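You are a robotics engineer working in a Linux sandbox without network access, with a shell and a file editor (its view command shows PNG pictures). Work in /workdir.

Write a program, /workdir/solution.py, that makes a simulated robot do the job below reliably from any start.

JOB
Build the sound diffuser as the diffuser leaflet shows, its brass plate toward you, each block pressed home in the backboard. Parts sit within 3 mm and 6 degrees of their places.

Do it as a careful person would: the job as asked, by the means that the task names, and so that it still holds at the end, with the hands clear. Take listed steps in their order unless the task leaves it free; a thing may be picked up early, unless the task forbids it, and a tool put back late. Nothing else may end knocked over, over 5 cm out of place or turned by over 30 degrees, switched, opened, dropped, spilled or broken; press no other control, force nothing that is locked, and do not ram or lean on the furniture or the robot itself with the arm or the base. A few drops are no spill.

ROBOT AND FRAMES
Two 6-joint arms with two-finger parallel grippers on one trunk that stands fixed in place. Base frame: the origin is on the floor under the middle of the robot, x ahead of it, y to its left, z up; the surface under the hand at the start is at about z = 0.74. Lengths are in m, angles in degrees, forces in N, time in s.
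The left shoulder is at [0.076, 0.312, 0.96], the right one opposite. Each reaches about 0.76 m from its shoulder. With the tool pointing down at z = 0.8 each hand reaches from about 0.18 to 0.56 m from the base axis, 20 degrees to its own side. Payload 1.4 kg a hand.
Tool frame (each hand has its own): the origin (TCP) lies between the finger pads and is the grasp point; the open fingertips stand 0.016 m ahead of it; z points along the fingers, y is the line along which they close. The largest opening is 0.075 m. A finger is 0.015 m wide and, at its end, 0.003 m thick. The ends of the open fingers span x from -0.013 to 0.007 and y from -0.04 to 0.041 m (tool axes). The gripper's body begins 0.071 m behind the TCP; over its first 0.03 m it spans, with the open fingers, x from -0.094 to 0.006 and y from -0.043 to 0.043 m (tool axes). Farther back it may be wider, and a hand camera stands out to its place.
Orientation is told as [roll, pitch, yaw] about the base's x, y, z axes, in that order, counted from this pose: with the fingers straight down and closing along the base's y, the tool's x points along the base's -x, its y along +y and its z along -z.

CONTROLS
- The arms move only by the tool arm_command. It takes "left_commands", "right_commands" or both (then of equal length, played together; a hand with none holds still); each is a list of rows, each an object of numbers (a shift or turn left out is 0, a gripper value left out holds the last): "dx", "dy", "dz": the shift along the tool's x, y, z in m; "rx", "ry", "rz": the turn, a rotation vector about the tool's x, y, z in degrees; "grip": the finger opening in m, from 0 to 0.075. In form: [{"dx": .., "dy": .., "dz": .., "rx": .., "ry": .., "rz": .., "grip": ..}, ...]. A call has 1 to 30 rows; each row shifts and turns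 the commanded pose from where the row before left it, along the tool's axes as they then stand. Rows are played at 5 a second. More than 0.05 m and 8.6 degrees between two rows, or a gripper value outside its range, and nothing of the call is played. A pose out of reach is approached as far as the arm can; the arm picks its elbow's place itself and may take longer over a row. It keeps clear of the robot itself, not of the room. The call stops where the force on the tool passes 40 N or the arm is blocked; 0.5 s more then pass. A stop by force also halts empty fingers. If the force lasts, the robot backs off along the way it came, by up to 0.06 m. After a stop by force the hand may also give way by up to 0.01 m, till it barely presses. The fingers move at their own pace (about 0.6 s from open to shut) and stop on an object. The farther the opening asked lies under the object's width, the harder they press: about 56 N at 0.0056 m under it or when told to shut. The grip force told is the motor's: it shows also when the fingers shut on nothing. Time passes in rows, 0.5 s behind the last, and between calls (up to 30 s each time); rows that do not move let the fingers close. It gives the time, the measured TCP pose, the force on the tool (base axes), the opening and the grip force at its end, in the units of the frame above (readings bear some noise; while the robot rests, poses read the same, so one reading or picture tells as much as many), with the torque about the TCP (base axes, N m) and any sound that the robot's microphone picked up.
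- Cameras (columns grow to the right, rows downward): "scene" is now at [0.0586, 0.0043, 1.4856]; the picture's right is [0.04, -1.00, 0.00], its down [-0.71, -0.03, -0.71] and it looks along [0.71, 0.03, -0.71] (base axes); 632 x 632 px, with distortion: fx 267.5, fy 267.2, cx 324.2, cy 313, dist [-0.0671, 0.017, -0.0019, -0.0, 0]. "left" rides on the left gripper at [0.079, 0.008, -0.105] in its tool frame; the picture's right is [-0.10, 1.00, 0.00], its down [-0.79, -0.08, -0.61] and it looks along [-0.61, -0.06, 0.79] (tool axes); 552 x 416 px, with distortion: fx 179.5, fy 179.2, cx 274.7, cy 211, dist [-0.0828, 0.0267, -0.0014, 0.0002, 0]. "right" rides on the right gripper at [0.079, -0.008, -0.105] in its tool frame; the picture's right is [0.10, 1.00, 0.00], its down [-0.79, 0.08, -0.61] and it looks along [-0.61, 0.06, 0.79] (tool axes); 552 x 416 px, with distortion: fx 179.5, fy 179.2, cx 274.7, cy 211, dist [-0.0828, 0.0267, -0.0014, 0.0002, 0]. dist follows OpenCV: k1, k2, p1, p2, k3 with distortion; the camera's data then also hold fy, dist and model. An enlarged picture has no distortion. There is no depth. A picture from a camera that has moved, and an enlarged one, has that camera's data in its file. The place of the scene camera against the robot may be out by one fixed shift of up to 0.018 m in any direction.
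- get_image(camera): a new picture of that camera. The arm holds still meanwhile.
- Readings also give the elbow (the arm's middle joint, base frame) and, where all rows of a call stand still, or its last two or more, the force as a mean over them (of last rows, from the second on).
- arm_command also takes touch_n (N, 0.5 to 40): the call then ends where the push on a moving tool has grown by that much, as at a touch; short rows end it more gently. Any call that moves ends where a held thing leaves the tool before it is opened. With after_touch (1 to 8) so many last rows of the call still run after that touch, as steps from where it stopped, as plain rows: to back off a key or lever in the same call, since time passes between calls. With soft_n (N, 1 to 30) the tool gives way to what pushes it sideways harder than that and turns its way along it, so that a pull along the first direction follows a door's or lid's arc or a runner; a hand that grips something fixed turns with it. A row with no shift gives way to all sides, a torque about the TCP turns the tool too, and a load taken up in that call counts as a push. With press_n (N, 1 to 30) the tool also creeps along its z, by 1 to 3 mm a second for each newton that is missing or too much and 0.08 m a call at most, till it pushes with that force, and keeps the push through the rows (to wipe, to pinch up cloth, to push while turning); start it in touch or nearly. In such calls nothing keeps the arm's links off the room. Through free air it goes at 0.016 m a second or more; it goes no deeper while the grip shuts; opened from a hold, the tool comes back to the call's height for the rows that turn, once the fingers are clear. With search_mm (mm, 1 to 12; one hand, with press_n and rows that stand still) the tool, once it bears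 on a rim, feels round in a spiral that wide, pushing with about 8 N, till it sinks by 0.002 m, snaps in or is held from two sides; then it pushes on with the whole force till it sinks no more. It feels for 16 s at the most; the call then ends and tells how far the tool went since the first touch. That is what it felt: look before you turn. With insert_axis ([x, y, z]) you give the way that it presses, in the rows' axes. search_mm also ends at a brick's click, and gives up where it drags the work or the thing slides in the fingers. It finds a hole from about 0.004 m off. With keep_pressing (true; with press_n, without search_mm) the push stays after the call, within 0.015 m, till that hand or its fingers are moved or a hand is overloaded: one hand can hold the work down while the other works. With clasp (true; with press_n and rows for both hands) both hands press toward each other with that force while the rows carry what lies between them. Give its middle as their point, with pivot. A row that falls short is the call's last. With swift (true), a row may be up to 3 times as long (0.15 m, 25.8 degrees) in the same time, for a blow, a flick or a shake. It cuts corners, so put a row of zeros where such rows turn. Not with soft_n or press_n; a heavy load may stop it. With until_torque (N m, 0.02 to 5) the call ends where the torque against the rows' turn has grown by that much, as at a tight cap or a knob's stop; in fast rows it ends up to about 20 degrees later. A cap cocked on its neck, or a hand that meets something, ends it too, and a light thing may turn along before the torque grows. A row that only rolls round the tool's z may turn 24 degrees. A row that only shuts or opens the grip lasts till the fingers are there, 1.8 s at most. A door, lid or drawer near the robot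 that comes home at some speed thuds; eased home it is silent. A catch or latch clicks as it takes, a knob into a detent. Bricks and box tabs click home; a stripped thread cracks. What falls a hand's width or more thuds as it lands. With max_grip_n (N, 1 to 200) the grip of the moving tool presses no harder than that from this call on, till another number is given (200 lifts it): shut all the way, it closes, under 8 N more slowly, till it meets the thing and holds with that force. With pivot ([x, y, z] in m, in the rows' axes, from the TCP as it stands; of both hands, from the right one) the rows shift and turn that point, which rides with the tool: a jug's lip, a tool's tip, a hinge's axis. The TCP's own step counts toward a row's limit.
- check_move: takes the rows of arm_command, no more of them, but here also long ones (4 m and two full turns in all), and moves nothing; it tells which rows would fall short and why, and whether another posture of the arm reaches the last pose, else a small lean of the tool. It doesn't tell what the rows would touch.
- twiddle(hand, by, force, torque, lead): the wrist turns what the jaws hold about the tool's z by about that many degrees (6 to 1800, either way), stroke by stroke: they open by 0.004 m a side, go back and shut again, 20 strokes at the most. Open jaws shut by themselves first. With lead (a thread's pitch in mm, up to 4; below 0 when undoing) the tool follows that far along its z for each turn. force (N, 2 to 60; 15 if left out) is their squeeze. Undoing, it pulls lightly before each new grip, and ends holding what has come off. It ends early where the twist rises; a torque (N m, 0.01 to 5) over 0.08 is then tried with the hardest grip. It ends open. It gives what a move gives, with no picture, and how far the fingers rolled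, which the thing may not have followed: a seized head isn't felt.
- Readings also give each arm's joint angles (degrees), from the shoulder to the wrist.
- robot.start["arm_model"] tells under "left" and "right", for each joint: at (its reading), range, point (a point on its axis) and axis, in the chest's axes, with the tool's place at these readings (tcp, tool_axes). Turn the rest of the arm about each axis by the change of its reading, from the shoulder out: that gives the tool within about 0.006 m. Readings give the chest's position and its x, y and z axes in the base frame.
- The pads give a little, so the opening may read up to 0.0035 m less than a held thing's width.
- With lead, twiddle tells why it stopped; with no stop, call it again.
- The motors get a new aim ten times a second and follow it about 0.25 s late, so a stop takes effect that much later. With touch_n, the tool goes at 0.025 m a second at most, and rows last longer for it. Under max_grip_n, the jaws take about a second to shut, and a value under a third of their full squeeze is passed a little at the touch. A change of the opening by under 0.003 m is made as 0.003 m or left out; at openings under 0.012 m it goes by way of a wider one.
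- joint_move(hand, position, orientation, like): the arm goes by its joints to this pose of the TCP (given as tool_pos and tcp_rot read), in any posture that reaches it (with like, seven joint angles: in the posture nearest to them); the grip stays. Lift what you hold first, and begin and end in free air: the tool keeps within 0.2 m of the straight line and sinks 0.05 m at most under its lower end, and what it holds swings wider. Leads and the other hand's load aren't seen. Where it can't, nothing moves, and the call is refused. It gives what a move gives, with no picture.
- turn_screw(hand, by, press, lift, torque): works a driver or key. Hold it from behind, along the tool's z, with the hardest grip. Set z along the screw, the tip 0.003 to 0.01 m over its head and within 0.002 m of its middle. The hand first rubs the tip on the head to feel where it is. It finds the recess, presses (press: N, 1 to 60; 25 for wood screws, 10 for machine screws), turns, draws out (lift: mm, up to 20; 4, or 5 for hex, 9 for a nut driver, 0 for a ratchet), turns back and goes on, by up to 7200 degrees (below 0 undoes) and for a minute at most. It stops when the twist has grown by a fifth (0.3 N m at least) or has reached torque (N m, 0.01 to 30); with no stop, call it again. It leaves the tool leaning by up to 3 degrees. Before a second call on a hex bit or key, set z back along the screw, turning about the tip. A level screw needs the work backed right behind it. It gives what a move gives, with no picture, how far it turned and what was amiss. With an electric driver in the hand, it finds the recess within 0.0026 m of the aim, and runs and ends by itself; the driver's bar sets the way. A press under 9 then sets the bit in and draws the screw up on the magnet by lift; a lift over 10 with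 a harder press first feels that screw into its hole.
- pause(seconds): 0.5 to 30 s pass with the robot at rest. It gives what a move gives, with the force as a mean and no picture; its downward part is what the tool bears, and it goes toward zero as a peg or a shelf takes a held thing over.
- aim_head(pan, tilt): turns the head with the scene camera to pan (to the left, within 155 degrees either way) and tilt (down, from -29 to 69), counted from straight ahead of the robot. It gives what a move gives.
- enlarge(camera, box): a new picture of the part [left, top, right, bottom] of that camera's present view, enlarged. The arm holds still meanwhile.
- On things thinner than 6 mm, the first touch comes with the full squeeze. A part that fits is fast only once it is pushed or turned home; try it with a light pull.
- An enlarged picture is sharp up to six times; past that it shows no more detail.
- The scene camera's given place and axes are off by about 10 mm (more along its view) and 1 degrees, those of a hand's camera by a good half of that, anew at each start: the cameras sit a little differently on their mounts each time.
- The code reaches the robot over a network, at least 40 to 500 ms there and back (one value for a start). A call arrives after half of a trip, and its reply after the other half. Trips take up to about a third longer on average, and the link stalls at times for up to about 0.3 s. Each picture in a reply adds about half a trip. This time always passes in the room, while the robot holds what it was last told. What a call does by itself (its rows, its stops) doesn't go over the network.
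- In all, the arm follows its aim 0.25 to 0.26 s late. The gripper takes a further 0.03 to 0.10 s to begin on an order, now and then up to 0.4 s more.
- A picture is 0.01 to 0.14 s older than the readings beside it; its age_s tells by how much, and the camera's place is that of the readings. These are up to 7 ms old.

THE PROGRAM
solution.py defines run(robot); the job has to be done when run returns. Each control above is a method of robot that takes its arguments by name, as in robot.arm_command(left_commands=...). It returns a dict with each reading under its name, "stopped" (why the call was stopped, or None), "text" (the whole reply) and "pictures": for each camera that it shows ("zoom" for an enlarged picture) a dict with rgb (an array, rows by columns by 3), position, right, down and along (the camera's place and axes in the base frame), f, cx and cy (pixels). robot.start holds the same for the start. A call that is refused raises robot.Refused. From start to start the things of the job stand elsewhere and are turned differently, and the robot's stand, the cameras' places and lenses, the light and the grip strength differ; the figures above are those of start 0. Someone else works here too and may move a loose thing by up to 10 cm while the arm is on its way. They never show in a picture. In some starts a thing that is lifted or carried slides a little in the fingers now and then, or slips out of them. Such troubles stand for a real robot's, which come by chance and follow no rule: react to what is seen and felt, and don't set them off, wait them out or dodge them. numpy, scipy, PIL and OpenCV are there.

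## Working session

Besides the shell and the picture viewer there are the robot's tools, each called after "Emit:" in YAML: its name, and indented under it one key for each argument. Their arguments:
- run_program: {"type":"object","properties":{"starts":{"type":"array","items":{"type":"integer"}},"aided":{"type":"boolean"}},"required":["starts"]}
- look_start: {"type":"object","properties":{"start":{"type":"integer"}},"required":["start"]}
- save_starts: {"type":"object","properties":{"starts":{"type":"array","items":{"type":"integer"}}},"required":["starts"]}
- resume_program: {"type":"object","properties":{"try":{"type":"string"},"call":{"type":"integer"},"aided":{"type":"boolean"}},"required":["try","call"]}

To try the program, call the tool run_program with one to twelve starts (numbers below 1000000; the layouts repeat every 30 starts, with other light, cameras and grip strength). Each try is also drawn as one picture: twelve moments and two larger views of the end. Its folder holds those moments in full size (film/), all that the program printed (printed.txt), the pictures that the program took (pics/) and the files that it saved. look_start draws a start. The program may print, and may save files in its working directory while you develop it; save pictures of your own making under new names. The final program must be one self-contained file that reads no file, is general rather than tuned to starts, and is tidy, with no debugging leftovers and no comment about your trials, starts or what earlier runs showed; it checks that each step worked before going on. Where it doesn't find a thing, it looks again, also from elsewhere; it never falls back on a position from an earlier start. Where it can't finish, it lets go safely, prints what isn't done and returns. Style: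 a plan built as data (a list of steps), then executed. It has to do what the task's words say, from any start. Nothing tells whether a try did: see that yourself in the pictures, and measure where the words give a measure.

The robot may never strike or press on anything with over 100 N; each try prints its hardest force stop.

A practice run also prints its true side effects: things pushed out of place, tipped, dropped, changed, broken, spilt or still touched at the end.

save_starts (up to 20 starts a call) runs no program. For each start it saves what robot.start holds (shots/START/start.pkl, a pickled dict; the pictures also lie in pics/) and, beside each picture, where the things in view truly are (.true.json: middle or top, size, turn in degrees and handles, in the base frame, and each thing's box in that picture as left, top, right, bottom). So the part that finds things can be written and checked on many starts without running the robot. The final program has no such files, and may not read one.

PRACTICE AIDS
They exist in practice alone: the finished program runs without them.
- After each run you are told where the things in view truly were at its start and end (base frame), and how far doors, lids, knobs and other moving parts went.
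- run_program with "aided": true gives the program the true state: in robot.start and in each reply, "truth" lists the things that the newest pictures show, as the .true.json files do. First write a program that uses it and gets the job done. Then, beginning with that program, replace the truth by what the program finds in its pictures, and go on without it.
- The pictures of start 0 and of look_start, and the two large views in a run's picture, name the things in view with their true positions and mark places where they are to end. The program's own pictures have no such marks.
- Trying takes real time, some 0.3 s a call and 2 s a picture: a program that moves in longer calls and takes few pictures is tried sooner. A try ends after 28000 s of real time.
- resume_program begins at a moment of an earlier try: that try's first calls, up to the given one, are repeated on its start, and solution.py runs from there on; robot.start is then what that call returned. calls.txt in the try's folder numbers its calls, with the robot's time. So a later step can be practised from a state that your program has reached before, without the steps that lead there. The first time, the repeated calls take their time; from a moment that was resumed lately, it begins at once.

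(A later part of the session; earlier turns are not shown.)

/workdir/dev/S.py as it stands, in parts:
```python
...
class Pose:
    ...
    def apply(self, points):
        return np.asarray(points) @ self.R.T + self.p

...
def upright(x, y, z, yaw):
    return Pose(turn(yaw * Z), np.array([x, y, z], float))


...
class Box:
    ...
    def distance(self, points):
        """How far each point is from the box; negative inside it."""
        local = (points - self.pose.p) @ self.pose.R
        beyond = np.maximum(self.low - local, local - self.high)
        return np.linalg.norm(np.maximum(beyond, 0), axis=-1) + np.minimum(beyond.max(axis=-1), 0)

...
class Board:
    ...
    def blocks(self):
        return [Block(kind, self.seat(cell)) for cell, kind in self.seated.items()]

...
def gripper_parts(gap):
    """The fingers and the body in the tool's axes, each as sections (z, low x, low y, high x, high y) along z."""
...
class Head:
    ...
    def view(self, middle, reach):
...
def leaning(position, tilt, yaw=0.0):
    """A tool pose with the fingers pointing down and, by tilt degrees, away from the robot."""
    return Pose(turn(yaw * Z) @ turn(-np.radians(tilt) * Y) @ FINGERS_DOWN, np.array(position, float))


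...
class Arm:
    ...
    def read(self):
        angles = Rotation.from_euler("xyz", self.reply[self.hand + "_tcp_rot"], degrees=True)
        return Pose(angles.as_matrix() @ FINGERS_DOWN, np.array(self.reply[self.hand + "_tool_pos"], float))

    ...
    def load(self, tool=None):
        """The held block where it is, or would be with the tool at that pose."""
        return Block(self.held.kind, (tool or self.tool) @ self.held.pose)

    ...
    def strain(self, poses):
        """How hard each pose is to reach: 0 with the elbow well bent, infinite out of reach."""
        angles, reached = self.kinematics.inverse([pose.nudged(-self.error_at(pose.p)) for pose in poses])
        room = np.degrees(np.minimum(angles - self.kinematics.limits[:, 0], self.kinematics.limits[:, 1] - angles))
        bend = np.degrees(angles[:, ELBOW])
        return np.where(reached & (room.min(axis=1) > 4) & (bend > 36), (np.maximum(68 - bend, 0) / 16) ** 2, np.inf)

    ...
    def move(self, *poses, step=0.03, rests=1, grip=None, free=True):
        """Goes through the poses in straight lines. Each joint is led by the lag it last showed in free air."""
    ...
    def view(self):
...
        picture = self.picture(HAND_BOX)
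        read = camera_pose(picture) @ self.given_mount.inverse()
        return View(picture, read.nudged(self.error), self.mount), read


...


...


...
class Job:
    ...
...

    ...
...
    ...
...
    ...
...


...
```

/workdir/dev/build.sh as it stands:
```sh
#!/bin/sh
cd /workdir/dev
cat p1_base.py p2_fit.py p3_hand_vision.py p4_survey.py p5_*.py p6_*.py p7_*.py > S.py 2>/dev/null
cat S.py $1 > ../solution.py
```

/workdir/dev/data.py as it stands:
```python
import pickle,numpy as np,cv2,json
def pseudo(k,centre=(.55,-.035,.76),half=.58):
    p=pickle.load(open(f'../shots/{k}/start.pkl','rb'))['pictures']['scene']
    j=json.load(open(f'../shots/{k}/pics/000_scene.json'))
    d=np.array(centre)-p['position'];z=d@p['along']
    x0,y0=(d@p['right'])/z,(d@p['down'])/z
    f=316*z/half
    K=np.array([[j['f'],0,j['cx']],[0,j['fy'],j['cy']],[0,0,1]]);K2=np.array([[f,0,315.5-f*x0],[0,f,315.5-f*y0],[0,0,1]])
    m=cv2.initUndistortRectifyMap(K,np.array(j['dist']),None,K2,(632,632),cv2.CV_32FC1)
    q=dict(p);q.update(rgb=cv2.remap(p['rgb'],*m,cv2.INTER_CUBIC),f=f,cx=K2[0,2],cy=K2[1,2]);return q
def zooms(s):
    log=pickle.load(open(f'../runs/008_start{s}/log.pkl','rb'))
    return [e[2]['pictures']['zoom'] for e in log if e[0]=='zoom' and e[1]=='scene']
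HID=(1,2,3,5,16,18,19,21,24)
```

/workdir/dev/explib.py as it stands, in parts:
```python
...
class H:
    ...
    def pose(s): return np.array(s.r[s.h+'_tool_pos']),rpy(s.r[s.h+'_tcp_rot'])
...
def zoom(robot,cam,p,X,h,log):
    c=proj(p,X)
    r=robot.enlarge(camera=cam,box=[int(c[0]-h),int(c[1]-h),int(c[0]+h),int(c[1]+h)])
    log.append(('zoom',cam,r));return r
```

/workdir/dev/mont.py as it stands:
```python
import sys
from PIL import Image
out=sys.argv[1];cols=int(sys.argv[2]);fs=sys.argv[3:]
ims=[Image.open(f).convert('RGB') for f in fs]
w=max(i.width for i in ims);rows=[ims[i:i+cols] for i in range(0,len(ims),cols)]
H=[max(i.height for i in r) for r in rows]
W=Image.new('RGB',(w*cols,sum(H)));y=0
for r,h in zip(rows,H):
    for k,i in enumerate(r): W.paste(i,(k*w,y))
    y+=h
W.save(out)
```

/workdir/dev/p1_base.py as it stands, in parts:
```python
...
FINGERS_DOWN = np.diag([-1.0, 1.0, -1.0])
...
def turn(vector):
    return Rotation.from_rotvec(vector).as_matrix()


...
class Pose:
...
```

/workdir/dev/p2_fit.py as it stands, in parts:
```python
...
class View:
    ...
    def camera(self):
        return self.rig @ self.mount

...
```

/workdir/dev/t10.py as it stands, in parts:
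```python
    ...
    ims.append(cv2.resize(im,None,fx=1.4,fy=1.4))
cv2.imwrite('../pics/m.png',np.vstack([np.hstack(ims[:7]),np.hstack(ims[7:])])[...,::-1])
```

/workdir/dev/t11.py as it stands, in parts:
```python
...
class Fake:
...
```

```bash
            way = wanted - angles
            moving = np.abs(way) > np.radians([0.03, 0.08, 0.08, 0.08, 0.08, 0.15])
            aimed = np.where(moving, wanted + np.where(way > 0, self.lag[0], -self.lag[1]),
                             angles + 0.6 * (aimed - angles))
            R, p, _ = self.kinematics.forward(aimed[None])
            rows += self.rows_to(Pose(R[0], p[0]), step)
            angles = wanted
        if grip is not None:
            rows[0]["grip"] = grip
        self.play(rows + [REST] * rests)
        if free and np.linalg.norm(self.tool.p - poses[-1].p) < 0.006 and np.linalg.norm(self.force) < 4:
            after = self.angles
            for joint in np.nonzero(moving)[0]:
                sign, which = (1, 0) if way[joint] > 0 else (-1, 1)
                if sign * (after - before)[joint] > np.radians(0.08):
                    share = 0.3 if abs(way[joint]) > np.radians(10) else 0.6
                    self.lag[which, joint] += share * (sign * (aimed - after)[joint] - self.lag[which, joint])

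    def relax(self):
        """Takes all push off the tool."""
        self.play(self.rows_to(self.read, 0.01))

    def set_grip(self, gap):
        self.play([{"grip": gap}])

    def picture(self, box):
        return self.robot.enlarge(camera=self.hand, box=box)["pictures"]["zoom"]

    def view(self):
        """A picture from the hand, and the tool's pose as read when it was taken."""
        picture = self.picture(HAND_BOX)
        read = camera_pose(picture) @ self.given_mount.inverse()
        return View(picture, read.nudged(self.error), self.mount), read
EOF
cat > p6_plan.py <<'EOF'


# ---------------------------------------------------------------- room to move

OPEN = 0.055
CLEAR = 0.014
GRIP_DEPTH = 0.002
TILTS = (20, 25, 30, 35, 40, 45, 50, 55)


def skin(sections, step):
    """Points on the surface of a solid that is given as rectangular sections along z."""
    points = []
    for near, far in zip(sections, sections[1:]):
        for z, x0, y0, x1, y1 in np.linspace(near, far, int(abs(far[0] - near[0]) / step) + 2):
            xs, ys = (np.linspace(a, b, int((b - a) / step) + 2) for a, b in ((x0, x1), (y0, y1)))
            points += [(x, y, z) for x in xs for y in (y0, y1)] + [(x, y, z) for x in (x0, x1) for y in ys[1:-1]]
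    return np.array(points)


@functools.lru_cache
def gripper_points(gap, side):
    """Points on the gripper and its camera, in the tool's axes."""
    left, right, body = gripper_parts(gap)
    camera = np.array([[-0.095, 0.066, -0.016, 0.092, 0.016], [-0.135, 0.066, -0.016, 0.1, 0.016]])
    bracket = np.array([[-0.11, 0.0, -0.02, 0.07, 0.02], [-0.2, 0.0, -0.035, 0.05, 0.035]])
    return np.vstack([skin(left, 0.006), skin(right, 0.006), skin(body, 0.02),
                      skin(camera, 0.008) + side * 0.008 * Y, skin(bracket, 0.015)])


def block_points(block):
    return np.vstack([box.pose.apply(skin(np.array([[z, *box.low[:2], *box.high[:2]] for z in (box.low[2], box.high[2])]),
                                          0.01)) for box in block.boxes()])


class Relief:
    """How high the things on the table stand at each spot, each of them grown by a margin."""

    ORIGIN, STEP, SHAPE = np.array([0.1, -0.7]), 0.001, (800, 1400)

    def __init__(self, boxes, margin):
        self.heights = np.full(self.SHAPE, TABLE_Z + margin, np.float32)
        grown = [Box(box.pose, box.low - margin, box.high + margin).corners() for box in boxes]
        for corners in sorted(grown, key=lambda corners: corners[:, 2].max()):
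            outline = cv2.convexHull(self.spots(corners)[:, ::-1].astype(np.int32))
            cv2.fillConvexPoly(self.heights, outline, float(corners[:, 2].max()))

    def spots(self, points):
        return np.round((points[..., :2] - self.ORIGIN) / self.STEP).astype(int)

    def lift(self, points):
        """How far the points have to be raised to be clear; negative where there is room to spare."""
        rows, columns = np.clip(self.spots(points), 0, np.array(self.SHAPE) - 1).T
        return float((self.heights[rows, columns] - points[:, 2]).max())


def route(start, goal, points, relief, lowest=0.0):
    """Tool poses from the start up, over all that is in the way of the points, to a pose straight above the goal."""
    twist = start.twist_to(goal)
    count = int(max(np.linalg.norm(twist[:2]) / 0.008, np.linalg.norm(twist[3:]) / np.radians(3))) + 1
    poses = [start.nudged(twist * k / count) for k in range(count + 1)]
    heights = np.array([max(pose.p[2] + relief.lift(pose.apply(points)), lowest) for pose in poses])
    heights[[0, -1]] = np.maximum(heights[[0, -1]], [start.p[2], goal.p[2]])
    corners = [0]
    while corners[-1] < count:
        slopes = (heights[corners[-1] + 1:] - heights[corners[-1]]) / np.arange(1, count - corners[-1] + 1)
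        corners.append(corners[-1] + 1 + np.nonzero(slopes > slopes.max() - 1e-5)[0][-1])
    heights = np.interp(np.arange(count + 1), corners, heights[corners])
    return [poses[k].shifted((heights[k] - poses[k].p[2]) * Z) for k in sorted({*corners, *range(0, count, 12)})]


def top_grip(kind, tilt):
    """The tool's pose in a block's axes when it holds the block by its top."""
    return leaning([-0.005, 0, HEIGHTS[kind] - GRIP_DEPTH], tilt)


def quarter_turns(pose, count):
    return pose @ upright(0, 0, 0, count * np.pi / 2)


class Room:
    """Rates tool poses among a set of obstacles."""

    MARGINS = ((0.005, 0.0), (0.003, 1.0), (0.001, 4.0))

    def __init__(self, boxes):
        self.wide = Relief(boxes, CLEAR)
        self.tight = [Relief(boxes, margin) for margin, _ in self.MARGINS]

    def crowding(self, points):
        for relief, (_, cost) in zip(self.tight, self.MARGINS):
            if relief.lift(points) <= 0:
                return cost
        return np.inf

    def costs(self, arm, kind, pairs):
        """What it costs to bring the open tool straight down to a block and take that up, or the reverse.

        Each pair is the block's pose and the tool's pose in the block's axes.
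        """
        gripper, body = gripper_points(OPEN, arm.side), block_points(Block(kind, IDENTITY))
        tools = [pose @ grip for pose, grip in pairs]
        costs = np.array([self.crowding(tool.apply(gripper)) for tool in tools])
        fine = np.nonzero(np.isfinite(costs))[0]
        if len(fine):
            lifts = [max(self.wide.lift(np.vstack([tools[k].apply(gripper), pairs[k][0].apply(body)])), 0.03)
                     for k in fine]
            strain = arm.strain([tools[k] for k in fine] + [tools[k].shifted(z * Z) for k, z in zip(fine, lifts)])
            costs[fine] += strain[:len(fine)] + 0.5 * strain[len(fine):]
        return costs
EOF
cat > p7_job.py <<'EOF'


# ---------------------------------------------------------------- the job

TRIES = 6
WORK_MIDDLE = np.array([0.55, 0.0, FLOOR_Z])
OVER_ALL = FLOOR_Z + TENON + max(HEIGHTS.values()) + 0.035


def slip_freedom(tool, block, shift, pitch):
    """How a held block may lie otherwise than thought: it can slide between the pads and swing about their axis."""
    turns = tool.R * np.radians([0.7, pitch, 0.7])
    return np.block([[tool.R * [shift, 0.001, shift], np.cross(turns.T, block.pose.p - tool.p).T],
                     [np.zeros((3, 3)), turns]])


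class Job:
    def __init__(self, robot):
        self.head = Head(robot)
        self.arms = [Arm(robot, "left"), Arm(robot, "right")]
        self.design, self.board, self.tray, self.leaflet, self.loose = {}, None, None, None, []

    # ------------------------------------------------------------ what is where

    def bodies(self, without=None):
        return [body for body in [self.board, self.tray] + self.loose if body and body is not without]

    def obstacles(self, without=None):
        return [box for body in self.bodies(without) for box in body.boxes()] + ([self.leaflet] if self.leaflet else [])

    def lacking(self):
        """How many blocks of each kind the design needs beyond those that are seated, held or found."""
        known = list(self.board.seated.values()) + [block.kind for block in self.loose]
        known += [arm.held.kind for arm in self.arms if arm.held]
        return {kind: list(self.design.values()).count(kind) - known.count(kind) for kind in HEIGHTS}

    def read_leaflet(self):
        for pan, tilt in ((0, 55), (25, 45), (-25, 45)):
            self.head.aim(pan, tilt)
            view = self.head.view(WORK_MIDDLE @ turn(-np.radians(pan) * Z), 0.62)
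            found = read_plan_view(view)
            if found:
                foot = ground_point(view, found[1][2:].mean(axis=0), TABLE_Z + 0.02)
                closer = read_plan_view(self.head.view(foot + 0.04 * Z, 0.16))
                if closer and closer[0] == found[0]:
                    self.design = closer[0]
                    self.leaflet = Box(upright(*foot, 0), np.array([0, -0.1, -0.02]), np.array([0.1, 0.3, 0.25]))
                    return self.head.aim(0, 55) if pan else None
        raise Trouble("the leaflet's view from above was not found")

    def find_board(self, view):
        board = Board(upright(0, 0, 0, 0), self.design)
        board.seated = self.board.seated if self.board else {}
        searches = [(WORK_MIDDLE + (BOARD[2] + 0.001) * Z, (0.2, 0.3), yaws)
                    for yaws in (range(-12, 13, 4), range(-44, 45, 4))]
        if self.board:
            searches.insert(0, (self.board.pose.p, 0.012, [np.degrees(self.board.pose.yaw)]))
        for middle, reach, yaws in searches:
            board.pose = upright(*middle, 0)
            slide_search(view, board, [], grid(middle, reach, 0.004), yaws)
            rig = view.rig
            if support_of(fit(view, FIXED if self.board else spread(0, 0.012, 0, 0), [(board, spread(0.01, 0, 0, 2))],
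                              lambda: solids_of([board]), narrowing(3))) > 0.6:
                self.board = board
                return
            view.rig = rig
        raise Trouble("the backboard was not found with its plate toward the robot")

    def find_tray(self, view):
        tray = Tray(Pose(self.board.pose.R, np.r_[self.board.pose.p[:2], FLOOR_Z]))
        slide_search(view, tray, solids_of([self.board]), grid(tray.pose.p, (0.1, 0.26), 0.004), range(-12, 13))
        self.tray = tray
        self.refit(view, spread(0.01, 0.012, 1, 0), 0.02)
        self.head.note_sighting(view)

    def refit(self, view, rig_freedom, shift):
        bodies = self.bodies()
        return fit(view, rig_freedom, [(body, spread(shift, 0, 0, 3)) for body in bodies],
                   lambda: solids_of(bodies), narrowing(3))

    def find_loose(self, view, hiding=()):
        places = grid(self.tray.pose.p, TRAY[:2] / 2 + 0.12, 0.004)
        places[:, 2] = self.tray.floor_under(places)
        reference = board_colour(view, self.board, solids_of(self.bodies()))
        if reference is not None:
            self.loose += find_blocks(view, self.lacking(), self.bodies(), places, reference, hiding)

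    def survey(self):
        """Finds the backboard and all loose blocks anew, with both hands out of the head's view."""
        view = self.head.view(WORK_MIDDLE, 0.62)
        self.find_board(view)
        self.loose = []
        if not self.tray:
            self.find_tray(view)
        self.find_loose(view)
        for side in (1, -1):
            if any(self.lacking().values()):
                self.find_loose(self.head.view(self.tray.pose.p + side * 0.24 * Y, 0.32))
        missing = [f"{count} {kind}" for kind, count in self.lacking().items() if count]
        if missing:
            print("Blocks not found:", ", ".join(missing))

    def look(self, arm, wide=False):
        """Corrects the tool's pose, the things near it and the held block from a picture of the hand's camera."""
        view, read = arm.view()
        bodies = [self.board] + self.loose
        starts, guess = [body.pose for body in bodies], view.rig

        def solids():
            held = [arm.load(view.rig)] if arm.held else []
            return solids_of(bodies + held) + gripper_solids(view.rig, arm.gap)

        tries = []
        for reach, rolls, count in ((2.5, (0,), 1), (11, (-6, -3, 0, 3, 6), 3))[wide:]:
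            view.rig = guess
            for rig in swing_search(view, bodies, solids(), reach, rolls)[:count]:
                view.rig = rig
                results = fit(view, spread(0.012, 0.012, 3, 3), [(self.board, FIXED)] + [
                    (block, spread(0.002, 0, 0, 1.5)) for block in self.loose], solids, narrowing(10))
                tries.append((support_of(results), view.rig, [body.pose for body in bodies], results))
                for body, pose in zip(bodies, starts):
                    body.pose = pose
            support, view.rig, poses, results = max(tries, key=lambda entry: entry[0])
            if support > 0.62:
                break
        if support < 0.5:
            raise Trouble(f"the {arm.hand} hand's picture does not show the things where they were")
        for body, pose, (_, own) in zip(bodies, poses, results):
            if own > 0.5:
                body.pose = pose
        arm.note_sighting(read, view.rig)
        if arm.held:
            self.measure_load(arm, view)
        return dict(zip(bodies, results))

    def measure_load(self, arm, view):
        block = arm.load(view.rig)
        around = solids_of([self.board] + self.loose) + gripper_solids(view.rig, arm.gap)
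        (count, support), = fit(view, FIXED, [(block, slip_freedom(view.rig, block, 0.003, 3))],
                                lambda: around + solids_of([block]), narrowing(10))
        if support > 0.5:
            arm.held = Block(block.kind, view.rig.inverse() @ block.pose)
        return count, support

    # ------------------------------------------------------------ moving about

    def travel(self, arm, goal, grip=None):
        """Takes the tool over everything to a pose above the goal; the empty hand stays high if it can."""
        points = gripper_points(round(max(arm.gap, grip or 0), 3), arm.side)
        if arm.held:
            points = np.vstack([points, block_points(arm.held)])
        relief = Relief(self.obstacles(), CLEAR)
        for lowest in (0.0,) if arm.held else (OVER_ALL, 0.0):
            poses = route(arm.tool, goal, points, relief, lowest)
            if np.isfinite(arm.strain(poses)).all():
                if poses[0].p[2] > arm.tool.p[2] + 0.004:
                    arm.move(poses[0], step=0.025, rests=0)
                arm.error = arm.error_at(poses[-1].p)
                return arm.move(*poses[1:], step=0.025 if arm.held else 0.04, grip=grip)
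        raise Trouble(f"the {arm.hand} hand has no way to {goal.p.round(3)}")

    def park(self, arm):
        goal = leaning([0.30, 0.40 * arm.side, 1.0], 25)
        if np.linalg.norm(arm.tool.p - goal.p) > 0.03:
            self.travel(arm, goal)

    def clear_view(self):
        for arm in sorted(self.arms, key=lambda arm: -arm.tool.p[0]):
            self.park(arm)

    def calibrate(self, arm):
        """Finds how the camera sits on the hand and what the hand's readings are off by."""
        front = self.tray.pose.p[0] - TRAY[0] / 2
        for back, aside in ((0.15, 0.22), (0.18, 0.28), (0.2, 0.16)):
            self.travel(arm, leaning([front - back, aside * arm.side, OVER_ALL], 0), grip=0.075)
            mount = mount_from_fingertips(arm.picture(TIP_BOX), arm.given_mount, arm.gap)
            if mount:
                arm.mount = mount
                self.travel(arm, leaning([front - 0.05, self.board.pose.p[1] + 0.17 * arm.side, OVER_ALL + 0.03], 10))
                self.look(arm, wide=True)
                return self.park(arm)
        raise Trouble(f"the {arm.hand} fingertips were not found in the hand's picture")

    # ------------------------------------------------------------ choosing a block and a hand

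    def choose(self, kind, cell):
        """The arm, the block and the grip for the cell, such that the other cells of this kind can be served too."""
        cells = [other for other, wanted in self.design.items() if wanted == kind and other not in self.board.seated]
        blocks = [block for block in self.loose if block.kind == kind]
        if not blocks:
            raise Trouble(f"no {kind} block was found")
        grips = [top_grip(kind, tilt) for tilt in TILTS]
        room = Room(self.obstacles())
        place = np.array([room.costs(arm, kind, [(self.board.seat(other), grip) for other in cells for grip in grips])
                          for arm in self.arms]).reshape(2, len(cells), 1, 1, len(grips))
        pick = np.zeros((2, 1, len(blocks), 4, len(grips)))
        for k, block in enumerate(blocks):
            room = Room(self.obstacles(without=block))
            poses = [quarter_turns(block.pose, count) for count in range(4)]
            for a, arm in enumerate(self.arms):
                pick[a, 0, k] = room.costs(arm, kind, list(itertools.product(poses, grips))).reshape(4, -1)
            pick[:, 0, k] += np.array([[2 * pose.yaw ** 2] for pose in poses])
        costs = place + pick + ((np.array(TILTS) - 20) / 10) ** 2
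        rows, columns = linear_sum_assignment(np.minimum(costs.min(axis=(0, 3, 4)), 100))
        matched = np.arange(len(blocks)) == dict(zip(rows, columns)).get(cells.index(cell))
        own = costs[:, cells.index(cell)] + 50 * ~matched[:, None, None]
        for flat in np.argsort(own, axis=None)[:np.isfinite(own).sum()]:
            a, k, count, t = np.unravel_index(flat, own.shape)
            arm, block, grip = self.arms[a], blocks[k], grips[t]
            pose = quarter_turns(block.pose, count)
            points = np.vstack([gripper_points(SIDE, arm.side), block_points(Block(kind, grip.inverse()))])
            way = route(pose @ grip, self.board.seat(cell) @ grip, points, Relief(self.obstacles(block), CLEAR + 0.005))
            if np.isfinite(arm.strain(way)).all():
                block.pose = pose
                return arm, block, grip
        raise Trouble(f"no hand can bring a {kind} block to its socket")

    # ------------------------------------------------------------ taking a block and seating it

    def pick(self, arm, block, grip):
        self.travel(arm, (block.pose @ grip).shifted(0.05 * Z), grip=OPEN)
        for height in (0.028, 0.0):
            count, support = self.look(arm)[block]
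            if support < 0.45:
                raise Trouble(f"the {block.kind} block is not where it was")
            arm.move((block.pose @ grip).shifted(height * Z), step=0.02 if height else 0.01)
        for _ in range(2):
            miss = np.abs(arm.tool.twist_to(block.pose @ grip)[:3])
            if miss[2] < 0.0025 and miss.max() < 0.004:
                break
            arm.move((block.pose @ grip).shifted(0.012 * Z))
            arm.move(block.pose @ grip, step=0.006)
        arm.set_grip(0.0)
        if not arm.grips_block:
            raise Trouble(f"the fingers did not close on the {block.kind} block")
        self.loose.remove(block)
        arm.held = Block(block.kind, arm.tool.inverse() @ block.pose)

    def gates(self, cell):
        """The heights over the seat at which the block must be well aligned, each with the best offset there.

        These are the tops of the neighbours, and last the socket's rim. A push of the leaning tool drives the block
        outward, so the tenon is brought down on the near side of its socket.
        """
        tops = {}
        for step in ((1, 0), (-1, 0), (0, 1), (0, -1)):
            other = (cell[0] + step[0], cell[1] + step[1])
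            if other in self.board.seated:
                tops[step] = HEIGHTS[self.board.seated[other]]
        gates = [(top, 0.0012 * sum(np.r_[step, 0] for step in tops if tops[step] >= top) - 0.0005 * X)
                 for top in sorted(set(tops.values()), reverse=True)]
        return gates + [(TENON, -0.0018 * X)]

    def lower(self, arm, cell):
        """Brings the held block down between its neighbours until its tenon is in the socket."""
        def tool_for(offset):
            return self.board.seat(cell) @ Pose(np.eye(3), offset) @ arm.held.pose.inverse()

        def offset():
            return self.board.seat(cell).inverse().apply(arm.load().pose.p)

        gates = self.gates(cell)
        self.travel(arm, tool_for((gates[0][0] + 0.02) * Z))
        for _ in range(12 + 4 * len(gates)):
            self.check_load(arm)
            self.look(arm)
            here = offset()
            ahead = [(top, aside) for top, aside in gates if here[2] > top - 0.005]
            if not ahead:
                return
            top, aside = ahead[0]
            if here[2] > top + 0.035:
                arm.move(tool_for(aside + (top + 0.022) * Z), step=0.015)
            elif here[2] > top + 0.010:
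                arm.move(tool_for(aside + (top + 0.005) * Z), step=0.01)
            elif here[2] < top + 0.0015 or np.abs(here - aside)[:2].max() > 0.003:
                arm.move(arm.tool.shifted(0.016 * Z), step=0.01)
                arm.move(tool_for(aside + (top + 0.005) * Z), step=0.008)
            else:
                arm.move(tool_for(aside + (top - 0.008) * Z), step=0.004, free=False)
        raise Trouble(f"the {arm.held.kind} block did not go into its socket")

    def check_load(self, arm):
        if not arm.grips_block:
            raise Trouble(f"the {arm.held.kind} block slipped from the {arm.hand} hand")

    def press(self, arm, cell):
        """Pushes the block down, a little harder each time, until it is heard to snap home."""
        home = arm.tool.shifted((self.board.seat(cell).p[2] - arm.load().pose.p[2]) * Z)
        for depth in np.arange(0.006, 0.04, 0.005):
            if arm.snapped or arm.force[2] > 30:
                break
            arm.move(home.shifted(-depth * Z), step=0.005, rests=2, free=False)
        arm.relax()

    def seat(self, kind, cell):
        holders = [arm for arm in self.arms if arm.held]
        if holders:
            arm = holders[0]
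        else:
            arm, block, grip = self.choose(kind, cell)
            self.park(self.arms[arm is self.arms[0]])
            self.pick(arm, block, grip)
        arm.snapped = False
        self.lower(arm, cell)
        self.press(arm, cell)
        arm.set_grip(OPEN - 0.003)
        arm.held = None
        self.board.seated[cell] = kind
        if not arm.snapped:
            print("No snap was heard", kind, cell)

    def regroup(self):
        """After a trouble: lets go of what is not properly held, draws back and looks at everything again."""
        for arm in self.arms:
            if not (arm.held and arm.grips_block):
                arm.held = None
                if arm.gap < OPEN - 0.005:
                    arm.set_grip(OPEN)
        self.clear_view()
        if self.board:
            self.survey()

    def work_through(self, steps):
        for step in steps:
            for attempt in range(TRIES):
                try:
                    if attempt:
                        self.regroup()
                    step.action(*step.arguments)
                    break
                except Trouble as trouble:
                    print(f"{step.name}: {trouble}")
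            else:
                return False
        return True


@dataclass
class Step:
    name: str
    action: object
    arguments: tuple = ()


def preparation(job):
    return [Step("Move the hands out of view", job.clear_view),
            Step("Read the leaflet", job.read_leaflet),
            Step("Find the backboard and the blocks", job.survey),
            *(Step(f"Calibrate the {arm.hand} hand", job.calibrate, (arm,)) for arm in job.arms)]


def assembly(job):
    """The leaflet's steps: kind by kind from the shortest up, and within a kind from the back row forward."""
    return [*(Step(f"Seat a {kind} block in row {cell[0] + 1}, column {cell[1] + 1}", job.seat, (kind, cell))
              for kind in HEIGHTS for cell in sorted(job.design) if job.design[cell] == kind),
            Step("Move the hands clear", job.clear_view)]


def run(robot):
    job = Job(robot)
    if job.work_through(preparation(job)) and job.work_through(assembly(job)):
        print("The diffuser is built.")
EOF
sed -i 's/^import itertools/import functools\nimport itertools/' p1_base.py
python - <<'EOF'
s=open('/workdir/dev/p4_survey.py').read()
a=s.index('def find_board');b=s.index('def block_candidates')
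open('/workdir/dev/p4_survey.py','w').write(s[:a]+s[b:])
EOF
./build.sh; cat > t11.py <<'EOF'
from S import *
from data import *
from t1 import blocks,cells
import time,sys
np.set_printoptions(precision=2,suppress=True,linewidth=170)
class Fake:
    def __init__(s,k,pics): s.start=pickle.load(open(f'../shots/{k}/start.pkl','rb'));s.pics=pics
    def aim_head(s,**k): pass
    def get_image(s,camera): return s.start
    def enlarge(s,camera,box): return {'pictures':{'zoom':s.pics[0]}}
if __name__=='__main__':
  for name,z in [(s,zooms(s)[0]) for s in (0,3,5,22)]+[(k,pseudo(k)) for k in (10,14,28,29)]:
    t=time.time();job=Job(Fake(name,[z]));job.read_leaflet();job.survey()
    W=upright(.52,-.035,.772,0)@job.board.pose.inverse();err=[]
    for b in blocks():
        d=[(np.linalg.norm(W.apply(x.pose.p)-b.pose.p),x) for x in job.loose if x.kind==b.kind];d,x=min(d,key=lambda e:e[0])
        err.append((d*1e3,abs(np.degrees(wrap((W@x.pose).yaw-b.pose.yaw,np.pi/2)))))
    print(name,len(job.design),job.board.pose.p*1e3,W.apply(job.tray.pose.p)*1e3,W.apply(job.leaflet.pose.p)*1e3,np.max(err,axis=0),job.head.error*[1e3,1e3,1e3,57,57,57],round(time.time()-t,1))
  job.board.pose=upright(.52,-.035,.772,0);job.loose=blocks();job.tray.pose=upright(.56,-.035,.75,0)
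  for st in assembly(job)[:-1]:
    t=time.time();kind,cell=st.arguments;arm,b,g=job.choose(kind,cell)
    tilt=np.degrees(np.arctan2(g.R[0,2],-g.R[2,2]))
    pts=gripper_points(OPEN,arm.side)
    cl=lambda T,w:min(bx.distance(T.apply(pts)).min() for bx in job.obstacles(w))*1e3
    print(kind,cell,arm.hand,b.pose.p[:2],round(np.degrees(b.pose.yaw)),'tilt',round(tilt),'strain',arm.strain([b.pose@g,job.board.seat(cell)@g]),'clear',round(cl(b.pose@g,b),1),round(cl(job.board.seat(cell)@g,None),1),round(time.time()-t,1))
    job.loose.remove(b);job.board.seated[cell]=kind
EOF
python t11.py
```

```text
0 14 [517.04 -35.25 772.  ] [557.63 -34.65 750.  ] [ 743.55 -162.81  760.  ] [1.46 3.35] [ 0.43  3.64  7.75 -0.73  0.12 -0.  ] 3.7
3 14 [503.04 -58.94 772.  ] [559.31 -35.27 750.  ] [ 776.51 -213.46  760.  ] [1.06 3.27] [  2.19   1.42 -10.94  -0.31   0.53  -0.  ] 3.7
5 14 [542.62 -42.58 772.  ] [558.57 -35.43 750.  ] [ 745.26 -176.36  760.  ] [1.27 4.23] [ 1.84 -0.78  7.4   0.22  0.46  0.  ] 3.8
22 14 [515.08 -49.11 772.  ] [558.7  -35.62 750.  ] [ 769.52 -174.45  760.  ] [1.28 3.37] [  2.8   -1.46 -11.3    0.41   0.74   0.  ] 4.0
10 14 [510.8  -45.29 772.  ] [559.95 -36.58 750.  ] [ 790.02 -217.63  760.  ] [1.89 4.7 ] [  4.07   1.1  -14.95  -0.19   1.25  -0.  ] 3.8
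14 14 [505.46 -30.92 772.  ] [559.22 -33.13 750.  ] [ 756.39 -180.22  760.  ] [4.1 3.9] [ 1.42 -3.04  8.48  0.68  0.84 -0.  ] 3.7
28 14 [505.08 -25.69 772.  ] [557.92 -31.61 750.  ] [ 741.98 -160.38  760.  ] [3.28 2.27] [ 0.6  -0.43 22.63  0.1   0.44  0.  ] 4.1
29 14 [533.06 -38.99 772.  ] [559.87 -31.97 750.  ] [763.83 -84.76 760.  ] [2.34 3.7 ] [ 1.46  3.3   2.94 -0.7   0.67 -0.  ] 3.6
short (0, 1) left [0.45 0.22] -3 tilt 35 strain [0.  0.2] clear 13.4 5.1 0.2
short (1, 3) right [ 0.45 -0.21] 1 tilt 20 strain [0. 0.] clear 1.9 4.6 0.2
short (2, 0) left [0.53 0.14] -88 tilt 20 strain [0.03 0.  ] clear 4.3 4.6 0.1Traceback (most recent call last):
  File "/workdir/dev/t11.py", line 21, in <module>
    t=time.time();kind,cell=st.arguments;arm,b,g=job.choose(kind,cell)
                                                 ~~~~~~~~~~^^^^^^^^^^^
  File "/workdir/dev/S.py", line 1182, in choose
    raise Trouble(f"no hand can bring a {kind} block to its socket")
S.Trouble: no hand can bring a short block to its socket
```

```bash
cd /workdir/dev; wc -l S.py; cat > t12.py <<'EOF'
from t11 import *
job=Job(Fake(0,[zooms(0)[0]]));job.read_leaflet();job.survey()
job.board.pose=upright(.52,-.035,.772,0);job.loose=blocks();job.tray.pose=upright(.56,-.035,.75,0)
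for b in job.loose:
    arm=job.arms[int(b.pose.p[1]<0)]
    if b.kind not in('short','medium'): continue
    for k in (0,1,3):
        P=quarter_turns(b.pose,k);pts=gripper_points(OPEN,arm.side);row=[]
        for t in TILTS:
            T=P@top_grip(b.kind,t);d=np.min([bx.distance(T.apply(pts)) for bx in job.obstacles(b)],axis=0)
            row.append(f'{d.min()*1e3:5.1f}@{pts[d.argmin()][0]*1e3:.0f},{pts[d.argmin()][2]*1e3:.0f}/{arm.strain([T])[0]:.1f}')
        print(b.kind,b.pose.p[:2],k,*row[:6])
EOF
python t12.py; cd ..; python dev/mont.py pics/m.png 2 runs/010_start3/pics/016_zoom.png runs/010_start3/pics/002_zoom.png; ls runs/00[4-7]*/pics | grep -c zoom
```

```text
1329 S.py
short [0.45 0.22] 0  11.1@-34,-22/0.0  11.7@-35,-16/0.0  12.6@-30,-16/0.0  13.4@-30,-16/0.0  14.0@-15,-27/0.0  14.1@-9,-33/0.0
short [0.45 0.22] 1  -3.7@-27,-68/0.0  -3.8@-27,-68/0.0  -1.0@-27,-68/0.0   2.2@-40,-66/0.0   3.0@-40,-66/inf   4.4@-46,-66/inf
short [0.45 0.22] 3  -3.8@-15,-72/0.0  -3.8@-27,-68/0.0  -4.5@-27,-68/0.0  -1.2@-28,-66/0.0  -0.3@-40,-66/0.0  -4.0@8,-72/0.0
medium [ 0.53 -0.21] 0   8.9@2,-33/0.0   9.2@-3,-33/0.0   9.0@-3,-33/0.0   9.6@-3,-33/0.0   9.5@-9,-33/0.0   9.6@-9,-27/0.0
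medium [ 0.53 -0.21] 1   7.4@92,-95/0.0  -0.3@92,-95/0.0  -7.5@93,-102/0.0 -10.3@96,-115/0.0 -11.0@97,-122/0.0 -11.3@80,-135/0.0
medium [ 0.53 -0.21] 3  22.9@7,-11/0.4  22.7@7,-11/0.7  22.6@7,-11/1.2  22.3@8,-16/2.1  21.9@8,-16/inf  21.6@8,-16/inf
short [ 0.45 -0.21] 0   1.9@-3,-55/0.0   2.3@-9,-55/0.0   2.5@-14,-50/0.0   2.5@-20,-50/0.0   3.4@-20,-50/0.0   3.9@-26,-50/0.0
short [ 0.45 -0.21] 1  11.8@96,-115/0.0  10.9@66,-95/0.0   6.5@10,-68/0.0   1.6@10,-68/0.0  -1.9@10,-68/0.0  -4.8@10,-68/0.0
short [ 0.45 -0.21] 3  15.9@2,-33/0.0  15.8@2,-33/0.0  15.9@-3,-33/0.0  15.9@-3,-33/inf  16.2@-9,-33/inf  15.1@92,-95/inf
medium [0.45 0.14] 0  24.8@-9,17/0.0  25.1@-4,17/0.0  25.0@2,17/0.0  24.9@7,17/0.0  24.8@7,17/0.0  24.6@7,17/0.0
medium [0.45 0.14] 1  24.8@-57,-44/inf  28.5@7,11/inf  28.6@7,11/inf  28.7@7,11/inf  28.8@7,11/inf  28.9@7,6/inf
medium [0.45 0.14] 3  12.1@10,-68/0.0   6.5@10,-68/0.0   2.2@10,-68/0.0  -1.7@10,-68/0.0  -1.6@10,-68/0.0  -1.4@10,-68/0.0
short [0.53 0.14] 0  -4.8@-22,-66/0.0  -4.8@-28,-66/0.0  -2.4@-28,-66/0.0  -2.2@-33,-61/0.0  -2.1@-39,-61/0.0  -0.1@-45,-61/0.0
short [0.53 0.14] 1  10.3@-80,-61/2.1  14.0@-3,-33/inf  14.1@-3,-33/inf  14.3@-9,-33/inf  14.5@-9,-33/inf  15.0@-9,-27/inf
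short [0.53 0.14] 3   4.3@66,-95/0.0   1.0@93,-102/0.0  -6.1@93,-102/0.0 -12.7@95,-108/0.0 -13.3@10,-87/0.0 -17.0@10,-87/0.0
short [0.61 0.14] 0  -6.1@-10,-66/inf  -5.8@-16,-66/1.2  -5.3@-28,-66/0.1  -4.2@-28,-66/0.0  -4.6@95,-108/0.0 -13.3@96,-115/0.0
short [0.61 0.14] 1   9.0@-80,-61/inf  16.4@-72,-55/inf  16.8@7,17/inf  17.1@7,17/inf  17.5@7,17/inf  15.1@92,-95/inf
short [0.61 0.14] 3   2.9@66,-95/inf  -0.4@10,-87/inf  -5.3@10,-87/inf  -7.4@10,-87/inf -12.7@10,-87/inf -13.4@10,-87/inf
medium [ 0.61 -0.21] 0  11.8@-3,-33/2.6  11.9@-3,-33/0.5  12.1@-9,-27/0.0  12.1@-9,-27/0.0  12.3@-9,-27/0.0  11.8@8,-55/0.0
medium [ 0.61 -0.21] 1  20.7@7,-11/inf  20.4@7,-11/inf  19.9@8,-16/inf  16.7@8,-50/inf  12.5@8,-50/inf   7.9@8,-55/inf
medium [ 0.61 -0.21] 3  23.3@7,-11/inf  23.2@7,-11/inf  23.1@7,-11/inf  23.0@7,-11/inf  23.0@7,-11/inf  22.9@2,-11/inf
56Traceback (most recent call last):
  File "/workdir/dev/mont.py", line 4, in <module>
    ims=[Image.open(f).convert('RGB') for f in fs]
         ~~~~~~~~~~^^^
    fp = builtins.open(filename, "rb")
FileNotFoundError: [Errno 2] No such file or directory: 'runs/010_start3/pics/016_zoom.png'
```

```bash
cd /workdir; python - <<'EOF'
import glob,cv2,numpy as np
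fs=sorted(glob.glob('runs/00[4-6]*/pics/*zoom.png'))
ims=[]
for i,f in enumerate(fs):
    im=cv2.resize(cv2.imread(f),(150,130));cv2.putText(im,f[5:8]+'/'+f.split('/')[-1][:3],(2,12),0,.45,(0,255,0),1);ims.append(im)
while len(ims)%10: ims.append(ims[0]*0)
cv2.imwrite('pics/m.png',np.vstack([np.hstack(ims[i:i+10]) for i in range(0,len(ims),10)]))
EOF
```

```text
(no output)
```

View /workdir/pics/m.png

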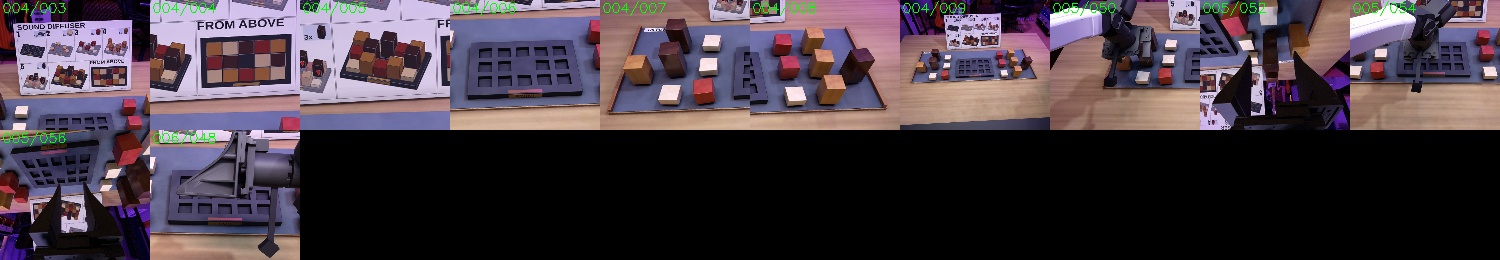

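```bash
cd /workdir/dev; cat > e6.py <<'EOF'


import pickle
def run(robot):
    job=Job(robot);print(job.work_through(preparation(job)),[a.error.round(4) for a in job.arms],len(job.loose))
    A=job.arms[1];out=[]
    P=np.array([.36,-.02,1.0]);eye=job.head.whole.camera.p
    d=(P-eye)/np.linalg.norm(P-eye);z=Y-d*(d@Y);z/=np.linalg.norm(z)
    A.move(leaning([.34,-.2,1.05],0),grip=.055)
    for a in (90,135,180,45,0):
        x=turn(z*np.radians(a))@d;T=Pose(np.c_[x,np.cross(z,x),z],P)
        try:
            A.reply=robot.joint_move(hand='right',position=P.tolist(),orientation=Rotation.from_matrix(T.R@FINGERS_DOWN).as_euler('xyz',degrees=True).tolist())
        except robot.Refused as e: print(a,e);continue
        v=job.head.view(A.read.apply([-.02,0,-.05]),.12);v.maps={};out.append((a,v.rgb.astype(np.uint8),v.f,v.centre,v.camera.R,v.camera.p,A.read.R,A.read.p,A.gap))
    pickle.dump(out,open('grip.pkl','wb'));print(list(A.reply))
EOF
./build.sh e6.py
```

```text
(no output)
```

Emit:
run_program:
  starts: [1]

```text
start 1: the program crashed; ended at 26 s after 17 calls; force stops 0; side effects: none; picture: runs/011_start1/film.png
truly, at the start (base frame, m): short block middle [0.45, 0.22, 0.768], turned -93.0 degrees; tall block middle [0.61, -0.29, 0.793], turned -93.0 degrees; medium block middle [0.53, -0.215, 0.781], turned -91.0 degrees; tall block middle [0.51, 0.295, 0.793], turned -90.0 degrees; short block middle [0.45, -0.215, 0.768], turned -89.0 degrees; medium block middle [0.45, 0.145, 0.781], turned -83.0 degrees; extra tall block middle [0.53, 0.22, 0.806], turned -86.0 degrees; short block middle [0.53, 0.145, 0.768], turned -88.0 degrees; extra tall block middle [0.51, -0.365, 0.806], turned -83.0 degrees; tall block middle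 [0.45, -0.29, 0.793], turned -94.0 degrees; short block middle [0.61, 0.145, 0.768], turned -95.0 degrees; extra tall block middle [0.61, 0.22, 0.806], turned -88.0 degrees; medium block middle [0.61, -0.215, 0.781], turned -96.0 degrees; tall block middle [0.53, -0.29, 0.793], turned -97.0 degrees; diffuser backboard middle [0.52, -0.035, 0.761], turned -90.0 degrees; diffuser tray middle [0.56, -0.035, 0.751], turned -90.0 degrees
truly, at the end (base frame, m): short block middle [0.45, 0.22, 0.768], turned -93.0 degrees; tall block middle [0.61, -0.29, 0.793], turned -93.0 degrees; medium block middle [0.53, -0.215, 0.781], turned -91.0 degrees; tall block middle [0.51, 0.295, 0.793], turned -90.0 degrees; short block middle [0.45, -0.215, 0.768], turned -89.0 degrees; medium block middle [0.45, 0.145, 0.781], turned -83.0 degrees; extra tall block middle [0.53, 0.22, 0.806], turned -86.0 degrees; short block middle [0.53, 0.145, 0.768], turned -88.0 degrees; extra tall block middle [0.51, -0.365, 0.806], turned -83.0 degrees; tall block middle [0.45, -0.29, 0.793], turned -94.0 degrees; short block middle [0.61, 0.145, 0.768], turned -95.0 degrees; extra tall block middle [0.61, 0.22, 0.806], turned -88.0 degrees; medium block middle [0.61, -0.215, 0.781], turned -96.0 degrees; tall block middle [0.53, -0.29, 0.793], turned -97.0 degrees; reel deck zero button middle [0.258, 0.625, 0.894], slid to -0.0 (shut 0.0, open 0.002); reel deck stop button middle [0.216, 0.625, 0.894], slid to -0.0 (shut 0.0, open 0.002)
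truly, parts that move: reel deck zero button slides from 0 (shut) to 2 (open) mm: -0 at the start, -0 to -0 on the way, -0 at the end; reel deck stop button slides from 0 (shut) to 2 (open) mm: -0 at the start, -0 to -0 on the way, -0 at the end
True [array([-0.0259, -0.005 ,  0.0036, -0.0018, -0.0105, -0.0111]), array([-0.0288, -0.0013,  0.0042,  0.0351, -0.0411,  0.0139])] 14
Traceback (most recent call last):
  File "solution.py", line 1338, in run
    A.move(leaning([.34,-.2,1.05],0),grip=.055)
    ~~~~~~^^^^^^^^^^^^^^^^^^^^^^^^^^^^^^^^^^^^^
  File "solution.py", line 823, in move
    raise Trouble(f"the {self.hand} arm does not reach {pose.p.round(3)}")
<run_path>.Trouble: the right arm does not reach [ 0.34 -0.2   1.05]
```

```bash
cd /workdir/dev; sed -i 's/leaning(\[.34,-.2,1.05\],0)/leaning([.32,-.2,1.02],30)/' e6.py; ./build.sh e6.py
```

```text
(no output)
```

Emit:
run_program:
  starts: [1]
  aided: true

```text
start 1: the program ran to its end; ended at 36 s after 27 calls; force stops 0; side effects: none; picture: runs/012_start1/film.png
truly, at the start (base frame, m): short block middle [0.45, 0.22, 0.768], turned -93.0 degrees; tall block middle [0.61, -0.29, 0.793], turned -93.0 degrees; medium block middle [0.53, -0.215, 0.781], turned -91.0 degrees; tall block middle [0.51, 0.295, 0.793], turned -90.0 degrees; short block middle [0.45, -0.215, 0.768], turned -89.0 degrees; medium block middle [0.45, 0.145, 0.781], turned -83.0 degrees; extra tall block middle [0.53, 0.22, 0.806], turned -86.0 degrees; short block middle [0.53, 0.145, 0.768], turned -88.0 degrees; extra tall block middle [0.51, -0.365, 0.806], turned -83.0 degrees; tall block middle [0.45, -0.29, 0.793], turned -94.0 degrees; short block middle [0.61, 0.145, 0.768], turned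 -95.0 degrees; extra tall block middle [0.61, 0.22, 0.806], turned -88.0 degrees; medium block middle [0.61, -0.215, 0.781], turned -96.0 degrees; tall block middle [0.53, -0.29, 0.793], turned -97.0 degrees; diffuser backboard middle [0.52, -0.035, 0.761], turned -90.0 degrees; diffuser tray middle [0.56, -0.035, 0.751], turned -90.0 degrees
truly, at the end (base frame, m): short block middle [0.45, 0.22, 0.768], turned -93.0 degrees; tall block middle [0.61, -0.29, 0.793], turned -93.0 degrees; medium block middle [0.53, -0.215, 0.781], turned -91.0 degrees; tall block middle [0.51, 0.295, 0.793], turned -90.0 degrees; short block middle [0.45, -0.215, 0.768], turned -89.0 degrees; medium block middle [0.45, 0.145, 0.781], turned -83.0 degrees; extra tall block middle [0.53, 0.22, 0.806], turned -86.0 degrees; short block middle [0.53, 0.145, 0.768], turned -88.0 degrees; extra tall block middle [0.51, -0.365, 0.806], turned -83.0 degrees; tall block middle [0.45, -0.29, 0.793], turned -94.0 degrees; short block middle [0.61, 0.145, 0.768], turned -95.0 degrees; extra tall block middle [0.61, 0.22, 0.806], turned -88.0 degrees; medium block middle [0.61, -0.215, 0.781], turned -96.0 degrees; tall block middle [0.53, -0.29, 0.793], turned -97.0 degrees; reel deck zero button middle [0.258, 0.625, 0.894], slid to -0.0 (shut 0.0, open 0.002); reel deck stop button middle [0.216, 0.625, 0.894], slid to -0.0 (shut 0.0, open 0.002)
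truly, parts that move: reel deck zero button slides from 0 (shut) to 2 (open) mm: -0 at the start, -0 to -0 on the way, -0 at the end; reel deck stop button slides from 0 (shut) to 2 (open) mm: -0 at the start, -0 to -0 on the way, -0 at the end
True [array([-0.026 , -0.005 ,  0.0036, -0.0017, -0.0109, -0.0111]), array([-0.0285, -0.0015,  0.0044,  0.0346, -0.0414,  0.0142])] 14
180 it found no way there; nothing moved
['stopped', 'text', 'time_s', 'left_tool_pos', 'left_tcp_rot', 'left_force', 'left_ft_torque', 'left_finger_gap', 'left_finger_force', 'left_joint angles', 'left_elbow', 'right_tool_pos', 'right_tcp_rot', 'right_force', 'right_ft_torque', 'right_finger_gap', 'right_finger_force', 'right_joint angles', 'right_elbow', 'chest position', 'chest axes', 'head pan, tilt', 'truth', 'pictures']
```

```bash
cd /workdir/dev; cat > t13.py <<'EOF'
from S import *
import pickle
ims=[]
for a,rgb,f,c,R,p,tR,tp,gap in pickle.load(open('../runs/012_start1/grip.pkl','rb')):
    im=np.clip(255*(rgb/255.)**.6,0,255).astype(np.uint8).copy();T=Pose(tR,tp)
    P=T.apply(gripper_points(.055,-1));L=(P-p)@R;px=c+f*L[:,:2]/L[:,2:]
    if a in(0,135,45,90):
        for part in gripper_parts(.055)[:2]:
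            C=np.array([[[x0,y0,z],[x1,y0,z],[x1,y1,z],[x0,y1,z]] for z,x0,y0,x1,y1 in part]);L=(T.apply(C)-p)@R;q=(c+f*L[...,:2]/L[...,2:]).astype(np.int32)
            cv2.polylines(im,list(q),True,(0,255,0),1);cv2.polylines(im,list(q.transpose(1,0,2).copy()),False,(0,255,0),1)
    cv2.putText(im,str(a),(5,20),0,.7,(0,255,0),2);ims.append(im)
cv2.imwrite('../pics/m.png',np.vstack([np.hstack(ims[:2]),np.hstack(ims[2:])])[...,::-1])
EOF
python t13.py
```

```text
(no output)
```

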